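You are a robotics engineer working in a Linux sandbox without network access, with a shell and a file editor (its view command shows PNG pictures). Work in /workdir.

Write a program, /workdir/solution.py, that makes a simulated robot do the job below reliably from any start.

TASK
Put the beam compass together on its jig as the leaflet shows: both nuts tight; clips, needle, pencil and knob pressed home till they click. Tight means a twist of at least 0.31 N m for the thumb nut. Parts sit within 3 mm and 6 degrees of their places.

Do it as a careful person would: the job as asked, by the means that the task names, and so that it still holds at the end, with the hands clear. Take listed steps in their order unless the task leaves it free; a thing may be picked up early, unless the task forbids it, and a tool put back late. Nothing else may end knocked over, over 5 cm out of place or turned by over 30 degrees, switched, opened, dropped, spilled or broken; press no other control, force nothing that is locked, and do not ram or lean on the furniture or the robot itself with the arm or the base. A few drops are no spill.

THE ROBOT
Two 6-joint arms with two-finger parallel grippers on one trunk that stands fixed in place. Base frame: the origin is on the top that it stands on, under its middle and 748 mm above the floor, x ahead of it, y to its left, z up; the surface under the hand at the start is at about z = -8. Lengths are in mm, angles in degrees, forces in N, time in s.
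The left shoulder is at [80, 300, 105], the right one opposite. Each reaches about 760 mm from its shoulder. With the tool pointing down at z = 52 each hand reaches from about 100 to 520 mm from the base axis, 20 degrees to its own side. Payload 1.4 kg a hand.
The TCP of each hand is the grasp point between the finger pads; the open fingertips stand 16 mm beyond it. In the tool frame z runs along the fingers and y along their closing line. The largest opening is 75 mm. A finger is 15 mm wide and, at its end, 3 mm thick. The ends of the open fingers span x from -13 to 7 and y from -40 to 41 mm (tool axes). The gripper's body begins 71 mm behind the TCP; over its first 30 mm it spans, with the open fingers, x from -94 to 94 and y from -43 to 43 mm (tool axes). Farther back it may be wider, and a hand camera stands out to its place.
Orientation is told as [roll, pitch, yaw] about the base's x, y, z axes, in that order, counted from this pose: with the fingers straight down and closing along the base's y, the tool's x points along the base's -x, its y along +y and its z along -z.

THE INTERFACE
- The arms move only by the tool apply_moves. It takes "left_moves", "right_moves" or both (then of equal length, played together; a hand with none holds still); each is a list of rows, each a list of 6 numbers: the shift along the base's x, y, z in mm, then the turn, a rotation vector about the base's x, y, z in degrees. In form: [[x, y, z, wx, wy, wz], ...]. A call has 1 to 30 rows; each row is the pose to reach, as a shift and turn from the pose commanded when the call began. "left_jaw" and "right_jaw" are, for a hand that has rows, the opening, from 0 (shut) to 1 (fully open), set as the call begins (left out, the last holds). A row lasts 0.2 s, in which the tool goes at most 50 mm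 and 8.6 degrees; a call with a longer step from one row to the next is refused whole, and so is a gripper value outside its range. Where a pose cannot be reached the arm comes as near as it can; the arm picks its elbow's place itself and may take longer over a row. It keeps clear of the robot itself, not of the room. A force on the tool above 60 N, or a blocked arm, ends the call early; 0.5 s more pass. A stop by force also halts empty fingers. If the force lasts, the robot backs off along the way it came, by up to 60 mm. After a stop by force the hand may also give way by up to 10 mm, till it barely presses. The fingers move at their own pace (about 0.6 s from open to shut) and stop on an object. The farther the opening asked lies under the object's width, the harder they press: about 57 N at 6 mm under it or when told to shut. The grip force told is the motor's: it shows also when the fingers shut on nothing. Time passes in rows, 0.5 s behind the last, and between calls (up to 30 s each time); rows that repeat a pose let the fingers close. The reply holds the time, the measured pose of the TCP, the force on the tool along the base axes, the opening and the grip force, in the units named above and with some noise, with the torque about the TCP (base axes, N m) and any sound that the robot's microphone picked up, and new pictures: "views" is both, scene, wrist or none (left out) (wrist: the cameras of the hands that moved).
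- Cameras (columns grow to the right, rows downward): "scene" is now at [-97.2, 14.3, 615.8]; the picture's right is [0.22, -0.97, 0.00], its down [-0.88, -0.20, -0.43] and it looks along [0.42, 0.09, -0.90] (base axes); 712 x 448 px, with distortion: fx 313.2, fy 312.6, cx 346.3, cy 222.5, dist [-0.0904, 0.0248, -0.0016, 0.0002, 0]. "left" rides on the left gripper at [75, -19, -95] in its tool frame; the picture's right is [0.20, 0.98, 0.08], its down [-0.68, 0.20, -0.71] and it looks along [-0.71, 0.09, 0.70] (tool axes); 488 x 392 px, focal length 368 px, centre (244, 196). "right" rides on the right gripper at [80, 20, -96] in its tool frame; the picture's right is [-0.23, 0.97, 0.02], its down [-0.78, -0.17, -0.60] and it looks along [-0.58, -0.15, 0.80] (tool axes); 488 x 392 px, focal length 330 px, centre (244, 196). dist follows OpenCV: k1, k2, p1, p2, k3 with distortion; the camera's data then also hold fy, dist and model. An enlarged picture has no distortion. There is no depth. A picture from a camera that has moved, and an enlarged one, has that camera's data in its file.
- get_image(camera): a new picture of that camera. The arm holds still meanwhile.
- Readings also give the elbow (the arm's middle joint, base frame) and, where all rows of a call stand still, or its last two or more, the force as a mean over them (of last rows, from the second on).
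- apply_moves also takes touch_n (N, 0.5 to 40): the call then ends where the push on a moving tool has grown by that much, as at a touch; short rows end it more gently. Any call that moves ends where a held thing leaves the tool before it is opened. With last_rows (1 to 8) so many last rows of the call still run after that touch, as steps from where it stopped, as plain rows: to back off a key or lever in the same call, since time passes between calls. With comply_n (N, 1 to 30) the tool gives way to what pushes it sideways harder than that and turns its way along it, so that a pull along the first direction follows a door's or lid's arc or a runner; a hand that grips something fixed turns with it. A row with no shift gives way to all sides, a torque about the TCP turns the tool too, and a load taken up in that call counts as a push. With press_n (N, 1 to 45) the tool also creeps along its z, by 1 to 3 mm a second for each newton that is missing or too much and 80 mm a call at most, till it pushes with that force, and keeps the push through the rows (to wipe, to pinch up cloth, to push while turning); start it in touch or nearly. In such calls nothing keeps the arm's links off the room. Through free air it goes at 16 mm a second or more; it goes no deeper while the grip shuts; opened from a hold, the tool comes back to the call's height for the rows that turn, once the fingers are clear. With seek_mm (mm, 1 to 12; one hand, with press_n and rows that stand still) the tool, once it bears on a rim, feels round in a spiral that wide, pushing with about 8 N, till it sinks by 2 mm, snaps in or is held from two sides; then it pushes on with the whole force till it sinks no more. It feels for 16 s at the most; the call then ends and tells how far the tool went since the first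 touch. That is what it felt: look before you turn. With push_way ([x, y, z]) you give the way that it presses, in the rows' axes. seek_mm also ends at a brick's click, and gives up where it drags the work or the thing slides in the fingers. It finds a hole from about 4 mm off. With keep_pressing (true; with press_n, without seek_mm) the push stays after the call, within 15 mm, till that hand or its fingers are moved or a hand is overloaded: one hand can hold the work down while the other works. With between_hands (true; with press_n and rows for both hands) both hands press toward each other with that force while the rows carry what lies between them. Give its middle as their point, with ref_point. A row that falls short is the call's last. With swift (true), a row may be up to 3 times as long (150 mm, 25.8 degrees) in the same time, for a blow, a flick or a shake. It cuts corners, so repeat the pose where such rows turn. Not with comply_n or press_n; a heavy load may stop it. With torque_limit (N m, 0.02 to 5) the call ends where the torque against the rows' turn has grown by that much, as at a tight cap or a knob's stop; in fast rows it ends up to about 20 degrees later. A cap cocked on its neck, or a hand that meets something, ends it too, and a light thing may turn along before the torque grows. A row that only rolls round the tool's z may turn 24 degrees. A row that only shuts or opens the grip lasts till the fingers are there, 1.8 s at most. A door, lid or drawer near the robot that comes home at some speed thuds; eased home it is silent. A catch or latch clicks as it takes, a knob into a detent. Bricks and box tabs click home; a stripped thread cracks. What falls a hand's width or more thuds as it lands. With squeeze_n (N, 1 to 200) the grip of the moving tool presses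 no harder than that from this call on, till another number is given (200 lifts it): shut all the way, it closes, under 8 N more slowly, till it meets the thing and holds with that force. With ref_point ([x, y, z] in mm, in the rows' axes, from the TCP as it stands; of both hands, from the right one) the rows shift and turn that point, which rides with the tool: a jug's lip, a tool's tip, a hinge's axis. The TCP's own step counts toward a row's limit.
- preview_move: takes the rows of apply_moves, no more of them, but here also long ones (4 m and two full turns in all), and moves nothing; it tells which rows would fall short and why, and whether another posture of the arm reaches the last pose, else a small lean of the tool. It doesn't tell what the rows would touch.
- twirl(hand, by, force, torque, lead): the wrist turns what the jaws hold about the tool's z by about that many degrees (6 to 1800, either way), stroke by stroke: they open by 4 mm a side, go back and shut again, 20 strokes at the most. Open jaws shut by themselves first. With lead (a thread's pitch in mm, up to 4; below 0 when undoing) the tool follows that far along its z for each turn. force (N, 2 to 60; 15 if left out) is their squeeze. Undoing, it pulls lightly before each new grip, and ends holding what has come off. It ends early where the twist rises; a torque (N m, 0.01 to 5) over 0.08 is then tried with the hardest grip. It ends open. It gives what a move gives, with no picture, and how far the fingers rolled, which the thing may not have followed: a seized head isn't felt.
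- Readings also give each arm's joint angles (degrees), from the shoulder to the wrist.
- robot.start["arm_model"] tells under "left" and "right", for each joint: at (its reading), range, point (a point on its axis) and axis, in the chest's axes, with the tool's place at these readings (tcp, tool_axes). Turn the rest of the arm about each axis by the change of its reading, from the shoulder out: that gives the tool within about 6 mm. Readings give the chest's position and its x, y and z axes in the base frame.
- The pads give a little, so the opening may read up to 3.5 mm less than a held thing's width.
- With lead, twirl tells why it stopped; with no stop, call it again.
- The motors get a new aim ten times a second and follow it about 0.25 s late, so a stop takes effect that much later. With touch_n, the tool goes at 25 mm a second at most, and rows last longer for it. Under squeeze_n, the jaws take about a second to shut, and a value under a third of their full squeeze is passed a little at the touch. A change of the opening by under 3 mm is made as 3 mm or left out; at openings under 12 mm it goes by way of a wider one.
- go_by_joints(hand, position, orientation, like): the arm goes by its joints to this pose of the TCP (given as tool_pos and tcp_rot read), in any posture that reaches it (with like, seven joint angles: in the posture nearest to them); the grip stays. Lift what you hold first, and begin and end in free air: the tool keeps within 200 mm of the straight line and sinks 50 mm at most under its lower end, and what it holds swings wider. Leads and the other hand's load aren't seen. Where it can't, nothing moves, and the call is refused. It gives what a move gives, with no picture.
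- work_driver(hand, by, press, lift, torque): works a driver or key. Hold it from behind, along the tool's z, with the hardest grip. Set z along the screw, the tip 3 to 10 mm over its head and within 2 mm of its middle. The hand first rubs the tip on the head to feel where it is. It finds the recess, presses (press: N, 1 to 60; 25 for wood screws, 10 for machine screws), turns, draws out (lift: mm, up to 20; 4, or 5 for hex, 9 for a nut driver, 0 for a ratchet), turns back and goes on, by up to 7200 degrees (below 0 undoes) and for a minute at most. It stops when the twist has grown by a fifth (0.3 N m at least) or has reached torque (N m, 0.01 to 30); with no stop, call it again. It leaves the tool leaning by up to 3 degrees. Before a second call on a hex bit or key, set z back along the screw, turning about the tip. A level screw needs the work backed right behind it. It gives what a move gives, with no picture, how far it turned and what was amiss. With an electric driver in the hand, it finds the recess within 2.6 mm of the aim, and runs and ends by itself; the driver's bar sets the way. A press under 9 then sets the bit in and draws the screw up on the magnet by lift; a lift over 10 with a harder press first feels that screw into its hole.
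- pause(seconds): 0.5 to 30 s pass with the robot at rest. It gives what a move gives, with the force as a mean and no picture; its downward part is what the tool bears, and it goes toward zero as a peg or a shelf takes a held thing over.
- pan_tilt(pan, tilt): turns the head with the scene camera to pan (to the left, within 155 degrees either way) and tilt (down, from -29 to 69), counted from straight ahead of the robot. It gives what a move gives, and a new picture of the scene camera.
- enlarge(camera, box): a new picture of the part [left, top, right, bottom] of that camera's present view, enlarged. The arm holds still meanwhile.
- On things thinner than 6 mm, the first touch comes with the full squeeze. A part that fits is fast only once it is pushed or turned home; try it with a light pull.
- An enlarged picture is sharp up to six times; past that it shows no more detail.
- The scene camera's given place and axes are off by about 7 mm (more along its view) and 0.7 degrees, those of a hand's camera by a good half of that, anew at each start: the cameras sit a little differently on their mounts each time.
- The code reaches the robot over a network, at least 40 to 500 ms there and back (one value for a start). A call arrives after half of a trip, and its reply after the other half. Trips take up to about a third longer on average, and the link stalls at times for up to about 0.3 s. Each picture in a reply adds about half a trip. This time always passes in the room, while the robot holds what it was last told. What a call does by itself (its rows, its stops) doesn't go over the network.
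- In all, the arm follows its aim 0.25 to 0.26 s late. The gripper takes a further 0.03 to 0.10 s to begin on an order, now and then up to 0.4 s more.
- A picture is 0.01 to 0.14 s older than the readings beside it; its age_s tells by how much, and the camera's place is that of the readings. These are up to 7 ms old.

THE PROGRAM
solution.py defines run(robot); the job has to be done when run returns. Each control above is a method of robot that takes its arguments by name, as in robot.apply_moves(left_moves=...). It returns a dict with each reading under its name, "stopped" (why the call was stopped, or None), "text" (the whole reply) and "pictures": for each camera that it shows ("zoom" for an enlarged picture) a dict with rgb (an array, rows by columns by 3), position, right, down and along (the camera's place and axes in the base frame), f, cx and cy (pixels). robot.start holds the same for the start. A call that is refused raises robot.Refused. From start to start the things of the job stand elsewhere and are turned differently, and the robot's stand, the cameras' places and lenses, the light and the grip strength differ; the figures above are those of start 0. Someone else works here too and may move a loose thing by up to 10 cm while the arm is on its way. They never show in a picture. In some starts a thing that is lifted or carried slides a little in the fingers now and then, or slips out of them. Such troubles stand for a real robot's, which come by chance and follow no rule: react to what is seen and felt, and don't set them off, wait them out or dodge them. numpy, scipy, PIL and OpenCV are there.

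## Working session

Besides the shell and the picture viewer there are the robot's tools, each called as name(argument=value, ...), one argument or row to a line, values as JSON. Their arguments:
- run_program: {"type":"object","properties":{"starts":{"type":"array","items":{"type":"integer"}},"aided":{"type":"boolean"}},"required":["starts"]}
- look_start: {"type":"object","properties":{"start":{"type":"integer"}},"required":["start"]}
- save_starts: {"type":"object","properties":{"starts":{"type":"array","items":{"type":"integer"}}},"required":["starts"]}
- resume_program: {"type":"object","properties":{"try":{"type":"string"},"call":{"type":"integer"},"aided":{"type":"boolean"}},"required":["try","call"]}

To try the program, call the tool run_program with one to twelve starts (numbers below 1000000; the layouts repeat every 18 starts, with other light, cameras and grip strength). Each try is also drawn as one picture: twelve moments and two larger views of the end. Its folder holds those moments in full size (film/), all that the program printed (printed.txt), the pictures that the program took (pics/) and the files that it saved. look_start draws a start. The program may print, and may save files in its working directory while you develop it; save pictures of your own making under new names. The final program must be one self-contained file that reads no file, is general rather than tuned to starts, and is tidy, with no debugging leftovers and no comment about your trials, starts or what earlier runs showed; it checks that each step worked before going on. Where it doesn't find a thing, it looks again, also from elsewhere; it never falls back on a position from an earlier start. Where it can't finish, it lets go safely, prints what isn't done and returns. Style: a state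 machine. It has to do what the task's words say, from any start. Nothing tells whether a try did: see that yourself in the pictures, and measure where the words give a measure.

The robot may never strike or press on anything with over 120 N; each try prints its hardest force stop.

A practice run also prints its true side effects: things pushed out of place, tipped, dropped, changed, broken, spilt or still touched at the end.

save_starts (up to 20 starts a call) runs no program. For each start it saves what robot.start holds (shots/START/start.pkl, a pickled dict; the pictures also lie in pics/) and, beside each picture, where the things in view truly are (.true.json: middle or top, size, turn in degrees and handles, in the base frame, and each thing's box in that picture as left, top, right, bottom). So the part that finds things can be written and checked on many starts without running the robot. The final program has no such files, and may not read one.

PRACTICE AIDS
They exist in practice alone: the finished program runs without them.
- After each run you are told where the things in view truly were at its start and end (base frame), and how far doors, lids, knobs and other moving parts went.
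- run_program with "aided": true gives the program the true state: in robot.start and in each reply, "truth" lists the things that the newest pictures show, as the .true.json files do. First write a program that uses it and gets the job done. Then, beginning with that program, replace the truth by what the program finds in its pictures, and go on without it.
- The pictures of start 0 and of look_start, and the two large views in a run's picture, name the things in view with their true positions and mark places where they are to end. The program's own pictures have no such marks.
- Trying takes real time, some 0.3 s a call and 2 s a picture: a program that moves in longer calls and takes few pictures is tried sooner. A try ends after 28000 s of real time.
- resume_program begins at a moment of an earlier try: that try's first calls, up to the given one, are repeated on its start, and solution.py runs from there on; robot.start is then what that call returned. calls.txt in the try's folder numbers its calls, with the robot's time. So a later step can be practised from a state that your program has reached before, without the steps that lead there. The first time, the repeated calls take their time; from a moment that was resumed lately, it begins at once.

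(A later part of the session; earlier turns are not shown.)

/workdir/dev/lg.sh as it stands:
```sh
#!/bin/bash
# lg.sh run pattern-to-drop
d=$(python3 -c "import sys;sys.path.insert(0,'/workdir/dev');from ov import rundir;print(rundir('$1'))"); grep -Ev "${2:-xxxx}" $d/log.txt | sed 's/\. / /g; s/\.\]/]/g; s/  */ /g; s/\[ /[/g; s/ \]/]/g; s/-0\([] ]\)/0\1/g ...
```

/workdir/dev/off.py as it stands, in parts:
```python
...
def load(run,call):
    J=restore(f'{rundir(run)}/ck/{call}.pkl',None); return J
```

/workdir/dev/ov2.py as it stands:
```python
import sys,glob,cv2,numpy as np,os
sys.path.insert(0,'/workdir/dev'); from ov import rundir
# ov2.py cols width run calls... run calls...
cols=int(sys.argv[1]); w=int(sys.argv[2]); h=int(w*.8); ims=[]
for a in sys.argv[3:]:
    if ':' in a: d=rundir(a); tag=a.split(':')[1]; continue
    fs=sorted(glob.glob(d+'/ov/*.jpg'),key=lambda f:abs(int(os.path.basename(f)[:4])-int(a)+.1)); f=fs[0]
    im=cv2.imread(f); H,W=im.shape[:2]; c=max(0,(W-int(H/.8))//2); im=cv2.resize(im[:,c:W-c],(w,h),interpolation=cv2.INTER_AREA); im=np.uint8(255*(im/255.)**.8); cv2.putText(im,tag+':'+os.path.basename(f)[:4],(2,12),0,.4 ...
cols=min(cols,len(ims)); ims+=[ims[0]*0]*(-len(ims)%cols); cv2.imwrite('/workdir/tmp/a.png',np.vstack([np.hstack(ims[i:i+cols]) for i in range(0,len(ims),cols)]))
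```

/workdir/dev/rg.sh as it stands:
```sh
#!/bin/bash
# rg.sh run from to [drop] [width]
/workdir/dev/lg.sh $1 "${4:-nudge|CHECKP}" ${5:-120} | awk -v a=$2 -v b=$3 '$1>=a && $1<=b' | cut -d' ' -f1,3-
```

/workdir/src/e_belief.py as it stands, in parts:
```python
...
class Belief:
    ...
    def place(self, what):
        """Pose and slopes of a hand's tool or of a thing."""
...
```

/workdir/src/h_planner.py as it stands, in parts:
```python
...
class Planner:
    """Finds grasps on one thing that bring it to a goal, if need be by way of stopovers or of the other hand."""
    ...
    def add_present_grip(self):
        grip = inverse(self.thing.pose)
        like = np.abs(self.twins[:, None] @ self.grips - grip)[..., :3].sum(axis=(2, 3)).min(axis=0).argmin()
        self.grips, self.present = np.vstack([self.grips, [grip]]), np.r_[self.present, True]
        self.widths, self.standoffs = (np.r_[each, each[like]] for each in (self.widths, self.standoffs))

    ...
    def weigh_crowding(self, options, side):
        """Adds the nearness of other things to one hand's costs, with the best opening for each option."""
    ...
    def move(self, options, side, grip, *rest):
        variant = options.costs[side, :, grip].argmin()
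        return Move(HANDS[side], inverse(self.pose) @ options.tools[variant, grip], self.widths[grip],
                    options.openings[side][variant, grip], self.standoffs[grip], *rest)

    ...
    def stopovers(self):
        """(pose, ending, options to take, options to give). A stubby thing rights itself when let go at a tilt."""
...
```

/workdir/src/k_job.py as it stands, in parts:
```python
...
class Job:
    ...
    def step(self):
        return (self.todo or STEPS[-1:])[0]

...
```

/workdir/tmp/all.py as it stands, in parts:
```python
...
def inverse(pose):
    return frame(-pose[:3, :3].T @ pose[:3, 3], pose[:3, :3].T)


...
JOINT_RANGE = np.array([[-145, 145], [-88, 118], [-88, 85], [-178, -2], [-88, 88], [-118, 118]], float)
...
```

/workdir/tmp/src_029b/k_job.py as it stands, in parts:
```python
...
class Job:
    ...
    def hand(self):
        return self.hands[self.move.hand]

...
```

View /workdir/tmp/a.png

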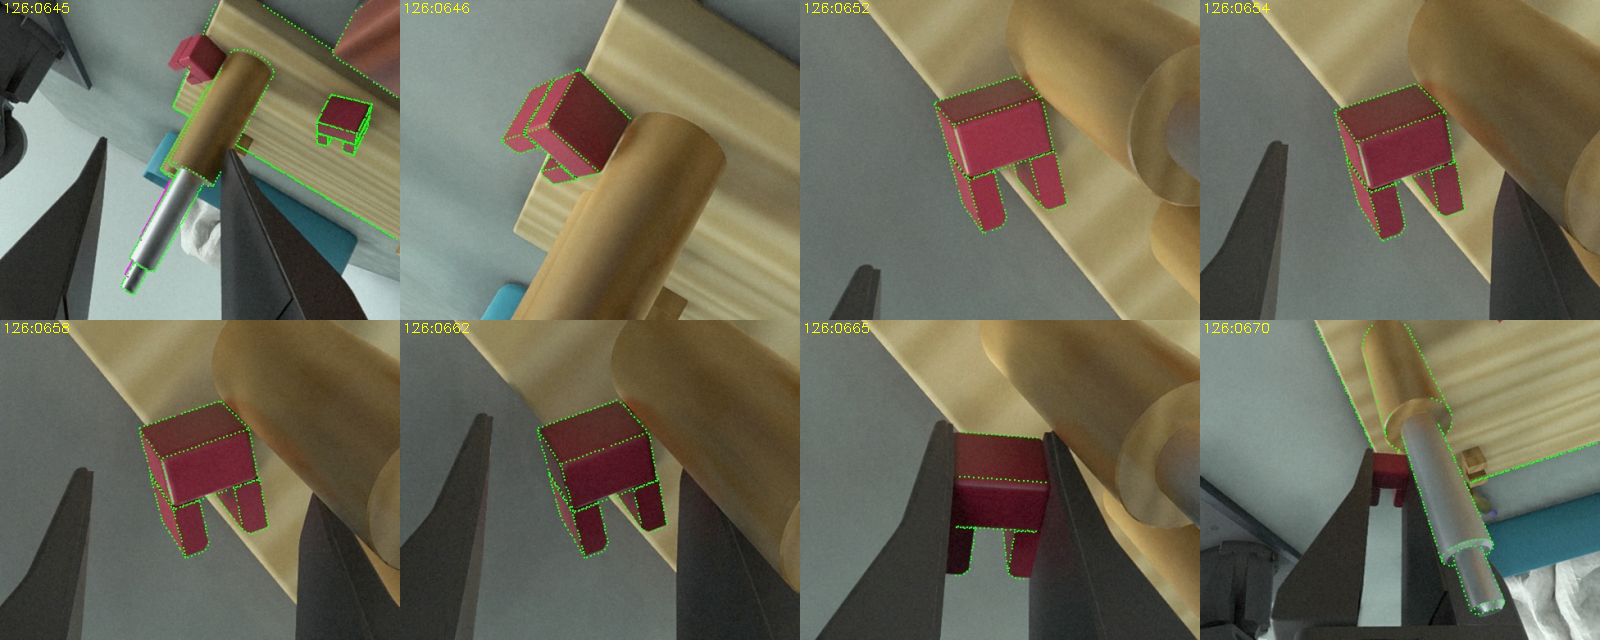

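```bash
cd /workdir && cat dev/off.py exp/why.py; ls runs/038_start126/ck | tail -20 | tr '\n' ' '
```

```text
# exec this: loads src and harness, gives load(run,call)
import glob,os,sys,types
os.chdir('/workdir/tmp')
for f in sorted(glob.glob('/workdir/src/*.py'))+['/workdir/dev/harness.py']: exec(compile(open(f).read(),f,'exec'))
sys.path.insert(0,'/workdir/dev'); from ov import rundir
def load(run,call):
    J=restore(f'{rundir(run)}/ck/{call}.pkl',None); return J
exec(open('/workdir/dev/off.py').read())
def why(J):
    B=J.belief; t=J.part; s=J.step; P=Planner(J.room,t,s.lift,J.attempt.shunned)
    if t.carrier in HANDS: P.add_present_grip()
    O=P.options(P.pose@P.twins); G=P.options(J.assembly.seat(s)@P.twins); print(t.name,t.carrier,carry(inverse(J.room.table()),J.eyes.corners(t))[:,2].min().round(1),B.pose(t)[:3,3].round(),'up',B.pose(t)[2,:3].round(2))
    for side,h in enumerate(HANDS):
      for nm,Q in(('at',O),('goal',G)):
        o=[]
        for i in np.argsort(Q.costs[side].ravel())[:5*len(P.twins):len(P.twins)]:
            v,g=np.unravel_index(i,Q.costs[side].shape)
            if Q.costs[side,v,g]<np.inf:
                q=B.joints_to_reach(h,Q.tools[v,g])[0]; pr=J.room.hand_probes(h,P.widths[g]+8); gs=[J.room.gaps(h,q,pr,[ob],5)[0] for ob in P.obstacles]; k=np.argmin(gs); nmz=[x.name for x in J.things.values() if x.kind.shape is P.obstacles[k][0]]
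                o.append(f"{Q.costs[side,v,g]:.0f}/{angle_between(Q.tools[v,g][:3,2],-Z):.0f}d/{gs[k]:.0f}{(nmz or ['fix'])[0][:8]}")
        print('  ',h,nm,*o)
for a in sys.argv[1:]:
    r,c=a.split('@'); c=int(c) if c else max(int(f[:-4]) for f in os.listdir(rundir(r)+'/ck')); print(a,end=' '); why(load(r,c))
638.pkl 648.pkl 665.pkl 669.pkl 672.pkl 676.pkl 679.pkl 683.pkl 686.pkl 690.pkl 693.pkl 697.pkl 700.pkl 704.pkl 707.pkl 711.pkl 714.pkl 718.pkl 83.pkl 94.pkl 
```

```bash
cd /workdir && cat src/c_parts.py
```

```text
# --------------------------------------------------------------------------- the kit, in mm at its nominal size

UPRIGHT = (0, 0, 0)


def with_mirror(axis, *solids):
    return [*solids, *(solid.mirrored(axis) for solid in solids)]


def slab(xs, ys, zs, paint):
    """A board with eased upper edges."""
    return Solid([rectangle(xs, ys, zs[0]), rectangle(xs, ys, zs[1] - 0.85),
                  rectangle(xs - 0.85, (ys[0] + 0.85, ys[1] - 0.85), zs[1])], paint, rounded=True)


def jig_shape():
    solids = [slab(149.8, (-69.7, 39.5), (6.2, 21.8), "walnut")]
    solids += with_mirror(X, Solid([rectangle((130.7, 143.1), 9.9, 21.8), rectangle((130.7, 143.1), 9.9, 84),
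                                    rectangle((135, 143.1), 9.9, 88)], "pine"))
    for x, paint in ((-75, "blue"), (75, "orange")):
        rim = (56.2, 63.2)
        solids += [box((x - 17.9, x + 17.9), 17.9, (21.8, 56.2), "pine"),
                   box((x - 17.9, x - 12.42), 12.42, rim, paint), box((x + 12.42, x + 17.9), 12.42, rim, paint),
                   *with_mirror(Y, box((x - 17.9, x + 17.9), (12.42, 17.9), rim, paint))]
    return Shape(solids, spacing=1.2)


def head_shape(paint):
    def prong_ring(radius, z):
        angles = np.linspace(math.asin(3.28 / radius), math.pi - math.asin(3.28 / radius), 9)
        return np.c_[radius * np.cos(angles), radius * np.sin(angles), np.full(9, z)]

    prong = Solid([prong_ring(8.9, 21.5), prong_ring(8.9, 52.8), prong_ring(7.85, 55)], paint)
    return Shape([box(12, 12, (0, 21.5), paint), *with_mirror(Y, prong), box(5.9, (-25, -12), (9.4, 21.5), paint),
                  turned([(8.92, 3.2), (8.92, 21.5)], paint, (0, -30.1))],
                 [(circle(4.7, 21.5, (0, -30.1)), Z)], spacing=1)


def beam_shape():
    return Shape([box(130, 3, (0, 11.75), "steel"), box(104.5, 3, (11.75, 16), "steel"),
                  *with_mirror(X, box((119.45, 130), 3, (11.75, 16), "steel"))], spacing=0.8, most_per_edge=160)


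def pad_shape():
    return Shape([box(9.16, 2.95, (0, 8), "brass"), *with_mirror(X, box((9.16, 16), 7.05, (0, 8), "brass"))],
                 spacing=0.7)


def nut_shape():
    return Shape([turned([(16, 0), (16, 14)], "black", sides=32)],
                 [(circle(9.33, 14, sides=32), Z), (circle(9.33, 0, sides=32), -Z)], spacing=0.8)


def clip_shape():
    leg = Solid([rectangle(7, (4.46, 8), 0), rectangle(7, (3.26, 8), 1.2), rectangle(7, (3.26, 8), 10.2)], "red")
    return Shape([box(6.8, 7.8, (10.2, 20), "red"), *with_mirror(Y, leg)], spacing=0.7)


def needle_shape():
    return Shape([turned([(0.2, 0), (3.4, 16), (3.4, 52.8)], "mirror"), turned([(6, 52.8), (6, 96.7)], "steel"),
                  turned([(3.35, 96.7), (3.35, 108.6)], "steel")], spacing=1)


def pencil_shape():
    return Shape([turned([(0.2, 0), (3.34, 18.8), (3.34, 52.8)], "purple"), turned([(6, 52.8), (6, 95.7)], "brass"),
                  turned([(3.35, 95.7), (3.35, 119)], "purple")], spacing=1)


def knob_shape():
    return Shape([turned([(9, 0), (9, 12.9)], "brown"),
                  turned([(8.8, 12.9), (12, 16.1), (12, 24.2), (10, 27.8), (0.5, 29.5)], "brown", rounded=True)],
                 [(circle(4.7, 0), -Z)], spacing=0.8)


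@dataclass(eq=False)
class Kind:
    """What is known of a sort of thing.

    rests: (turn, span) for each way in which it can lie, the span being the yaw after which it looks the same.
    grips: (point, closing axis, width, reach): the fingertips end so far beyond the point that they pinch.
        Those that close along z hold least well.
    twins: turns about its middle that leave it looking the same; a round thing also may spin about its z.
    stands: the turns in which it may be set down.
    crown: the piece that still shows when it stands in a holder.
    fittings: what stands on a board, drawn generously where its place varies.
    flat: its grips are on flat faces. stubby: it is about as long as wide, so that the jaws may close on it askew.
    """
    shape: Shape
    rests: list
    grips: list = field(default_factory=list)
    twins: list = field(default_factory=list)
    stands: tuple = (UPRIGHT,)
    crown: Shape = None
    fittings: Shape = None
    round: bool = False
    flat: bool = False
    stubby: bool = False
    scaled: bool = True

    def leanings(self):
        """The rests, and each of them propped up on one side."""
        tilt, rests = min(18, 450 / self.shape.radius), list(self.rests)
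        for turn, span in self.rests:
            axes = {1: [X], 180: [X, Y], 360: [X, Y, -X, -Y]}[span] if self.grips else []
            rests += [(rotation_vector(rotation(axis * tilt) @ rotation(turn)), 360) for axis in axes]
        return rests

    def resting(self, turn, yaw, spot, size):
        """The pose in which the thing, so turned, has its middle over the spot and its lowest point at that height."""
        axes = rotation(Z * yaw) @ rotation(turn)
        offset = axes @ self.shape.middle * (1, 1, 0) + Z * (self.shape.corners @ axes[2]).min()
        return frame(np.asarray(spot) - offset * size, axes)


def twins_of(kind, scale):
    middle = frame(kind.shape.middle * scale)
    turns = [frame(turn=Z * spin) @ frame(turn=turn)
             for turn in (UPRIGHT, *kind.twins) for spin in (range(0, 360, 15) if kind.round else (0,))]
    return np.array([middle @ turn @ inverse(middle) for turn in turns])


def nearest_twin(kind, pose, reference, scale):
    """Of the poses that look the same as this one, the one that is turned most like the reference."""
    middle, twins = frame(kind.shape.middle * scale), []
    for turn in (UPRIGHT, *kind.twins):
        twin = pose @ middle @ frame(turn=turn) @ inverse(middle)
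        seen = twin[:3, :3].T @ reference[:3, :3]
        spin = math.degrees(math.atan2(seen[1, 0] - seen[0, 1], seen[0, 0] + seen[1, 1]))
        twins.append(twin @ frame(turn=Z * spin * kind.round))
    return max(twins, key=lambda twin: np.sum(twin[:3, :3] * reference[:3, :3]))


def head_kind(paint):
    grips = [((0, 0, 42), rotation(Z * yaw) @ Y, 17.8, 12) for yaw in range(-60, 61, 15)]
    grips += [((0, 0, 42), X, 16.6, 12), ((0, 0, 15), X, 24, 6)]
    rests = [(UPRIGHT, 360), ((0, 90, 0), 360), ((0, -90, 0), 360), ((-92, 0, 0), 360), ((140, 0, 0), 360)]
    return Kind(head_shape(paint), rests, grips)


def pin_kind(shape):
    return Kind(shape, [(UPRIGHT, 1), ((90, 0, 0), 360)], [((0, 0, 80), Y, 12, 10)], stands=((90, 0, 0),),
                crown=Shape(shape.solids[1:], spacing=1), round=True)


def beam_board_kind():
    holders = [turned([(10.8, 8), (10.8, 64)], "pine", (x, -117.1)) for x in (-47.3, 3.2)]
    cradles = with_mirror(Y, box((36, 62), (75, 102), (8, 17), "pine"), box((36, 45), (75, 102), (17, 26), "pine"),
                          box((53, 62), (75, 102), (17, 26), "pine"))
    return Kind(Shape([slab(75, (-142.5, 142.5), (1, 8), "pine"), *holders], spacing=1.5), [(UPRIGHT, 360)],
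                fittings=Shape(holders + cradles, spacing=20))


def head_board_kind(across, along):
    pad_rests = with_mirror(X, box((across / 2 - 11, across / 2 + 12), 11, (8, 16), "pine"))
    return Kind(Shape([slab(across, (-along, along), (1, 8), "pine")]), [(UPRIGHT, 180)],
                fittings=Shape(pad_rests, spacing=20))


JIG = Kind(jig_shape(), [(UPRIGHT, 360)])
BEAM_BOARD, HEAD_BOARD = beam_board_kind(), head_board_kind(75, 107)
LEAFLET = Kind(Shape([box(210, 148.5, (-3, 0), "paper")], spacing=5), [((60, 0, 0), 360)], scaled=False)
NEEDLE_HEAD, PENCIL_HEAD = head_kind("blue"), head_kind("orange")
BEAM = Kind(beam_shape(), [(UPRIGHT, 180), ((90, 0, 0), 360)],
            [((x, 0, 9), Y, 6, 6.5) for x in range(-54, 55, 18)] + [((x, 0, 8), Z, 16, 2) for x in (-35, 35)],
            [(0, 0, 180)], flat=True)
PAD = Kind(pad_shape(), [(UPRIGHT, 180), ((90, 0, 0), 180)], [((0, 0, 4.5), X, 32, 3.5)],
           [(0, 0, 180), (0, 180, 0), (180, 0, 0)], flat=True)
NUT = Kind(nut_shape(), [(UPRIGHT, 1), ((30, 0, 0), 360), ((90, 0, 0), 180)], [((0, 0, 8), Y, 32, 5.5)],
           [(180, 0, 0)], round=True)
CLIP = Kind(clip_shape(), [((0, 90, 0), 360), ((90, 0, 0), 360), (UPRIGHT, 180), ((180, 0, 0), 180)],
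            [((0, 0, 13), Y, 16, 4), ((0, 0, 14), X, 14, 3), ((0, 0, 10), Z, 20, 5)], [(0, 0, 180)],
            (UPRIGHT, (0, 90, 0)), flat=True, stubby=True)
NEEDLE, PENCIL = pin_kind(needle_shape()), pin_kind(pencil_shape())
KNOB = Kind(knob_shape(), [((84, 0, 0), 360), (UPRIGHT, 1), ((180, 0, 0), 1)], [((0, 0, 20), Y, 24, 7)],
            stands=(UPRIGHT, (84, 0, 0)), round=True, stubby=True)


# --------------------------------------------------------------------------- the robot's own body

FINGER_SECTIONS = (((-84, 6.3), (4.6, 28.6), -71), ((-54.75, 6.2), (2.57, 18.9), -39.5),
                   ((-29.5, 5.9), (0.61, 7.53), -11.55), ((-6.15, 5.84), (-0.2, 2.98), 14.5),
                   ((-4.6, 5), (0.5, 2.2), 15.8))
FINGERTIP, WIDEST_OPENING = 16.0, 75.0


def finger_solids(opening, side):
    rings = [(np.array(rectangle(*section)) + Y * opening / 2) * (1, side, 1) for section in FINGER_SECTIONS]
    return [Solid(pair, "black", rounded=True) for pair in zip(rings, rings[1:])]


FINGERS = {side: Shape(finger_solids(0, side), spacing=20) for side in (-1, 1)}
CAMERA_BODY = Shape([box(17, 17, (-30, -1), "black")], spacing=20)
ARM_BODY = {
    1: Shape([box(40, 40, (-30, 300), "paper")], spacing=50),
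    2: Shape([box((-30, 275), 38, (15, 95), "paper")], spacing=50),
    3: Shape([box((-35, 70), 35, (-105, 30), "black")], spacing=50),
    6: Shape([box((-94, 14), 43, (-101, -71), "black"), turned([(33, -185), (33, -101)], "black", (-44, 0))],
             spacing=50),
}
ARM_PROBES = {2: np.array([(x, 0, 60, 48) for x in (60, 120, 180, 245)]), 3: np.array([(20, 0, -65, 58)])}
MAST = Shape([turned([(55, -20), (55, 20)], "black", (20, 0)), box((-60, 48), 28, (0, 130), "black"),
              box((-220, 5), 28, (130, 700), "black")], spacing=100)
PEDESTAL = Shape([turned([(48, -125), (48, 43)], "black"), box(38, 102, (-125, -93), "black")], spacing=100)
```

```bash
cd /workdir && cat > exp/t1.py <<'E'
exec(open('/workdir/dev/off.py').read())
J=load('038:126',665); B=J.belief; t=J.part
print('planned', inverse(J.move.tool).round(2)); print('actual',t.pose.round(2))
P=Planner(J.room,t,J.step.lift,[]); P.add_present_grip()
for pose,e,tak,giv in P.stopovers():
    c=giv.costs[0,:,-1].min()
    if c<np.inf:
        P.weigh_crowding(giv,0); print(pose[:3,3].round(),pose[2,:3].round(1),round(c,1),giv.costs[0,:,-1].min().round(1))
print(J.move.place.round(1)); print(J.hand.arm.joints, JOINT_RANGE.T)
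E
python3 exp/t1.py
```

```text
planned [[ -0.17  -0.29   0.94 -12.84]
 [ -0.26  -0.91  -0.32   4.6 ]
 [  0.95  -0.3    0.08  11.4 ]
 [  0.     0.     0.     1.  ]]
actual [[ -0.07  -0.01   1.   -17.24]
 [  0.    -1.    -0.01   0.26]
 [  1.    -0.     0.07   7.8 ]
 [  0.     0.     0.     1.  ]]
[269.  57.  18.] [-1.  0. -0.] 2.0 inf
[273.  53.  18.] [-1.  0. -0.] 1.6 inf
[278.  52.  18.] [-1.  0. -0.] 1.3 inf
[284.  53.  18.] [-1.  0.  0.] 1.1 inf
[288.  57.  18.] [-1.  0.  0.] 1.1 inf
[289.  62.  18.] [-1.  0.  0.] 1.3 inf
[288.  67.  18.] [-1. -0.  0.] 1.6 inf
[284.  71.  18.] [-1. -0.  0.] 2.0 inf
[281. 198.  18.] [-1. -0.  0.] 2.2 inf
[272. 183.  18.] [-1.  0. -0.] 4.7 inf
[275. 179.  18.] [-1.  0. -0.] 1.8 inf
[281. 177.  18.] [-1.  0. -0.] 1.4 inf
[286. 179.  18.] [-1.  0.  0.] 1.2 inf
[290. 182.  18.] [-1.  0.  0.] 1.1 inf
[291. 188.  18.] [-1.  0.  0.] 1.1 inf
[290. 193.  18.] [-1. -0.  0.] 1.3 inf
[286. 197.  18.] [-1. -0.  0.] 1.7 inf
[266. -63.  18.] [-1. -0. -0.] 6.2 inf
[267. -69.  18.] [-1.  0. -0.] 1.9 inf
[271. -73.  18.] [-1.  0. -0.] 1.7 inf
[276. -74.  18.] [-1.  0. -0.] 3.5 inf
[285. -69.  18.] [-1.  0.  0.] 3.7 inf
[287. -64.  18.] [-1.  0.  0.] 1.7 inf
[285. -59.  18.] [-1. -0.  0.] 1.7 inf
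[282. -55.  18.] [-1. -0.  0.] 3.2 inf
[433. 286.   4.] [-1. -0.  0.] 1.0 inf
[438. 287.   4.] [-1. -0. -0.] 0.6 inf
[443. 289.   4.] [-1. -0. -0.] 0.3 inf
[445. 294.   4.] [-1. -0. -0.] 0.1 inf
[445. 300.   4.] [-1.  0. -0.] 0.1 inf
[442. 304.   4.] [-1.  0. -0.] 0.3 inf
[438. 307.   4.] [-1.  0. -0.] 0.6 inf
[432. 307.   4.] [-1.  0.  0.] 1.1 inf
[321. 314.   3.] [-1. -0.  0.] 1.1 inf
[326. 314.   3.] [-1. -0. -0.] 0.6 inf
[331. 317.   3.] [-1. -0. -0.] 0.3 inf
[333. 321.   3.] [-1. -0. -0.] 0.1 inf
[333. 327.   3.] [-1.  0. -0.] 0.1 inf
[330. 331.   3.] [-1.  0. -0.] 0.2 inf
[326. 334.   3.] [-1.  0. -0.] 0.5 inf
[320. 334.   3.] [-1.  0.  0.] 0.9 inf
[[  0.    0.3  -1.  333.1]
 [ -0.   -1.   -0.3 326.8]
 [ -1.    0.   -0.    3.4]
 [  0.    0.    0.    1. ]]
[-81.95  51.28 -37.91 -19.75  16.27 -52.5 ] [[-145.  -88.  -88. -178.  -88. -118.]
 [ 145.  118.   85.   -2.   88.  118.]]
```

```bash
cd /workdir && dev/lg.sh 038:127 'see|nudge|photo|miss|CHECKP|push|exam|dip| wind|torque grew|preview|File|^$' 130 | sed -n '/VERIFY nut 2/,$p' | cut -d' ' -f1,3- | head -70
```

```text
631 VERIFY nut 2 [0.1 -0.1 0 -0.6 -1 0]
640 PLAN clip 1 right set_down cost 22.0 open 36 lean 29/45 cpu 4.3
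642 PLAN clip 1 right set_down cost 16.0 open 36 lean 29/45 cpu 2.0
648 TROUBLE take the clip 1 is not where it should be
671 PLAN clip 1 right set_down cost 27.5 open 36 lean 30/45 cpu 4.1
673 PLAN clip 1 right set_down cost 22.3 open 36 lean 30/45 cpu 2.9
687 aim 3 3.4
691 PLAN clip 1 right set_down cost 19.8 open 0 lean 31/51 cpu 2.7
713 PLAN clip 1 left insert cost 4.8 open 29 lean 19/22 cpu 1.4
715 PLAN clip 1 left insert cost 5.5 open 24 lean 19/22 cpu 0.1
727 aim 3 2.8
731 PLAN clip 1 left insert cost 1.3 open 0 lean 19/21 cpu 0.0
742 aim 3 0.8
744 INSERT clip 1 [0.1 -0.3 3.5 -1.8 -0.7 0.1]
748 PLACE clip 1 [0.2 0.4 4 -0.1 -0.2 0.1]
750 VERIFY clip 1 [-0.3 -0.5 1.8 -0.1 1.5 0.3]
759 aim 2 2.4
763 aim 2 4.1
763 TROUBLE brace the right hand does not get into place
781 PLAN clip 1 left insert cost 0.9 open 36 lean 2/0 cpu 1.4
783 VERIFY clip 1 [-0.7 -0.2 1.3 -0.2 1.4 0.1]
796 aim 4 1.2
802 aim 3 4.5
802 TROUBLE brace the right hand does not get into place
820 PLAN clip 1 left insert cost 0.8 open 36 lean 2/0 cpu 1.4
822 VERIFY clip 1 [-0.7 -0.2 1.3 0 1.5 -0.2]
843 aim 6 1.5
844 PLAN clip 1 right insert cost 4.3 open 26 lean 39/0 cpu 1.0
865 CALL apply_moves {'swift': False} heard: snap
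871 PLAN clip 1 left insert cost 3.5 open 36 lean 21/0 cpu 0.6
873 VERIFY clip 1 [-0.5 -0.1 -0.1 -0.5 1.2 0.1]
888 PLAN clip 2 right insert cost 14.8 open 36 lean 47/52 cpu 3.5
892 PLAN clip 2 right insert cost 15.9 open 36 lean 40/60 cpu 2.2
898 TROUBLE take the clip 2 is not where it should be
923 PLAN clip 2 right insert cost 16.2 open 36 lean 43/52 cpu 4.8
927 PLAN clip 2 right insert cost 15.3 open 36 lean 43/52 cpu 1.9
933 TROUBLE take the clip 2 is not where it should be
958 PLAN clip 2 right insert cost 18.3 open 36 lean 35/60 cpu 4.7
962 PLAN clip 2 right insert cost 17.1 open 36 lean 42/52 cpu 2.7
970 TROUBLE take the clip 2 is not where it should be
995 PLAN clip 2 right insert cost 18.6 open 36 lean 20/67 cpu 4.5
999 PLAN clip 2 right insert cost 17.2 open 36 lean 20/67 cpu 2.2
1005 TROUBLE take the clip 2 is not where it should be
1030 PLAN clip 2 right insert cost 21.0 open 36 lean 42/52 cpu 5.1
1034 PLAN clip 2 right insert cost 19.9 open 36 lean 32/60 cpu 3.5
1051 PLAN clip 2 right insert cost 10.4 open 0 lean 30/58 cpu 0.9
1067 aim 3 0.9
1071 INSERT clip 2 [0.5 -0.3 2.1 -0.8 -2.2 0.5]
1075 PLACE clip 2 [0.5 0 1.8 -0.3 -0.5 -0.1]
1077 VERIFY clip 2 [0.7 -0.1 1.6 0.1 -1.2 -0.3]
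1091 PLAN clip 2 left insert cost 2.4 open 26 lean 24/0 cpu 0.6
1118 CALL apply_moves {'swift': False} heard: snap
1124 PLAN clip 2 right insert cost 1.4 open 36 lean 28/0 cpu 0.8
1126 VERIFY clip 2 [0.2 0 0 0 -1.5 0.6]
1138 PLAN needle left insert cost 4.1 open 32 lean 23/22 cpu 0.7
1140 PLAN needle left insert cost 4.1 open 32 lean 23/22 cpu 0.5
1156 PLAN needle left insert cost 6.0 open 0 lean 22/22 cpu 0.2
1167 aim 3 0.5
1169 INSERT needle [-0.4 -0.1 46.2 -2 -0.7 0]
1182 TROUBLE place the needle sticks on its way down
1182 Traceback (most recent call last):
<run_path>.Trouble: needle sticks on its way down
During of the above exception, another exception occurred:
Traceback recent call last):
RuntimeError: many
1182 END cpu 171
```

```bash
cd /workdir && dev/rg.sh 038:127 755 763 'nudge|CHECKP' 130;  dev/rg.sh 038:127 893 898 'nudge|CHECKP' 150; dev/rg.sh 038:127 929 933 'nudge|CHECKP' 150; dev/rg.sh 038:127 1167 1182 'nudge|CHECKP|File| jig' 130;  python3 dev/ov2.py 4 400 038:127 648 763 802 898 933 970 1171 1182
```

```text
755 see right beam True [0.94 e0.95 b0.95 c1.00 sh0.26 su3] d 0.3mm 0.2deg
757 see right beam True [0.82 e0.84 b0.84 c0.97 sh0.19 su2] d 1.4mm 0.2deg
757 miss [-3.69 0.41 -4.58 0.02 -0.6 -0.32] F [0.9 2.6 0.4]
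759 see right beam True [0.82 e0.86 b0.87 c0.91 sh0.20 su1] d 0.3mm 0.1deg
759 miss [-4 -0.27 -4.83 0.2 -0.62 -0.16] F [5.5 8.5 2.4]
759 aim 2 2.4
761 see right beam True [0.69 e0.74 b0.74 c0.89 sh0.10 su4] d 1.9mm 0.3deg
761 miss [1.3 1.86 4.63 -0.32 0.28 0.11] F [-5.6 -9.9 -3.9]
763 see right beam None d 0.0mm 0.0deg
763 miss [3.25 0.41 4.15 0.18 0.77 0.18] F [1.3 1.7 1.9]
763 aim 2 4.1
763 TROUBLE brace the right hand does not get into place
895 see right beam board True [0.83 e0.83 b0.83 c1.00 sh0.56 su0] d 0.8mm 0.1deg
895 see right pencil True [0.98 e0.98 b0.98 c1.00 sh0.21 su0] d 1.1mm 0.3deg
895 see right needle True [0.80 e0.83 b0.84 c0.94 sh0.39 su3] d 3.1mm 0.2deg
895 see right knob True [0.86 e0.86 b0.86 c1.00 sh1.00 su1] d 1.0mm 1.0deg
896 see right clip 2 True [0.56 e0.62 b0.62 c0.89 sh1.00 su9] [0.73 e0.79 b0.79 c0.97 sh1.00 su16] d 1.3mm 5.1deg
898 see right clip 2 False [0.36 e0.41 b0.42 c0.76 sh1.00 su3] [0.55 e0.59 b0.59 c0.89 sh1.00 su4] d 0.0mm 0.0deg
898 TROUBLE take the clip 2 is not where it should be
930 see right beam board True [0.84 e0.84 b0.84 c1.00 sh0.57 su1] d 0.7mm 0.1deg
930 see right pencil True [0.98 e0.98 b0.98 c1.00 sh0.22 su0] d 0.7mm 0.1deg
930 see right needle True [0.90 e0.91 b0.91 c0.98 sh0.30 su0] d 0.7mm 0.2deg
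930 see right knob True [0.86 e0.86 b0.86 c1.00 sh1.00 su1] d 0.7mm 1.4deg
931 see right clip 2 True [0.55 e0.61 b0.62 c0.92 sh1.00 su14] [0.70 e0.74 b0.75 c0.93 sh1.00 su8] d 3.2mm 3.3deg
933 see right clip 2 False [0.40 e0.46 b0.47 c0.72 sh1.00 su1] [0.56 e0.64 b0.64 c0.92 sh1.00 su19] d 0.0mm 0.0deg
933 TROUBLE take the clip 2 is not where it should be
1167 see left needle head True [0.68 e0.73 b0.80 c0.83 sh0.53 su1] d 0.1mm 0.1deg
1167 see left needle True [0.66 e0.71 b0.73 c0.84 sh0.78 su0] d 0.0mm 0.6deg
1167 miss [0.38 0.07 0.18 0.5 0.33 0] F [2.3 -0.3 0.5]
1167 aim 3 0.5
1168 dip 12.3 11.7 [-1 -0.7 0.4]
1169 see left needle head True [0.63 e0.70 b0.78 c0.78 sh0.55 su2] [0.65 e0.71 b0.78 c0.80 sh0.54 su1] d 0.3mm 0.4deg
1169 see left needle True [0.72 e0.78 b0.80 c0.81 sh0.70 su1] d 0.2mm 1.0deg
1169 INSERT needle [-0.4 -0.1 46.2 -2 -0.7 0]
1171 see left needle head True [0.70 e0.77 b0.85 c0.82 sh0.41 su4] d 0.6mm 0.3deg
1171 see left needle True [0.65 e0.73 b0.76 c0.76 sh0.59 su2] [0.66 e0.73 b0.76 c0.75 sh0.58 su1] d 0.6mm 0.7deg
1173 see left needle head True [0.69 e0.75 b0.83 c0.80 sh0.42 su1] d 0.2mm 0.3deg
1173 see left needle True [0.61 e0.69 b0.71 c0.75 sh0.60 su1] [0.64 e0.70 b0.73 c0.77 sh0.61 su0] d 0.3mm 0.5deg
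1176 see left needle head True [0.72 e0.77 b0.85 c0.83 sh0.38 su1] d 0.2mm 0.2deg
1176 see left needle True [0.65 e0.71 b0.73 c0.79 sh0.59 su0] [0.66 e0.72 b0.74 c0.79 sh0.61 su0] d 0.1mm 0.5deg
1179 see left needle head True [0.74 e0.79 b0.86 c0.84 sh0.37 su1] d 0.2mm 0.2deg
1179 see left needle True [0.64 e0.70 b0.73 c0.78 sh0.60 su0] [0.63 e0.69 b0.72 c0.78 sh0.63 su0] d 0.2mm 0.2deg
1182 see left needle head True [0.70 e0.76 b0.84 c0.82 sh0.37 su0] d 0.1mm 0.3deg
1182 see left needle True [0.63 e0.69 b0.72 c0.77 sh0.61 su1] [0.62 e0.69 b0.72 c0.76 sh0.65 su1] d 0.3mm 0.5deg
1182 TROUBLE place the needle sticks on its way down
1182 Traceback (most recent call last):
1182 END cpu 171
```

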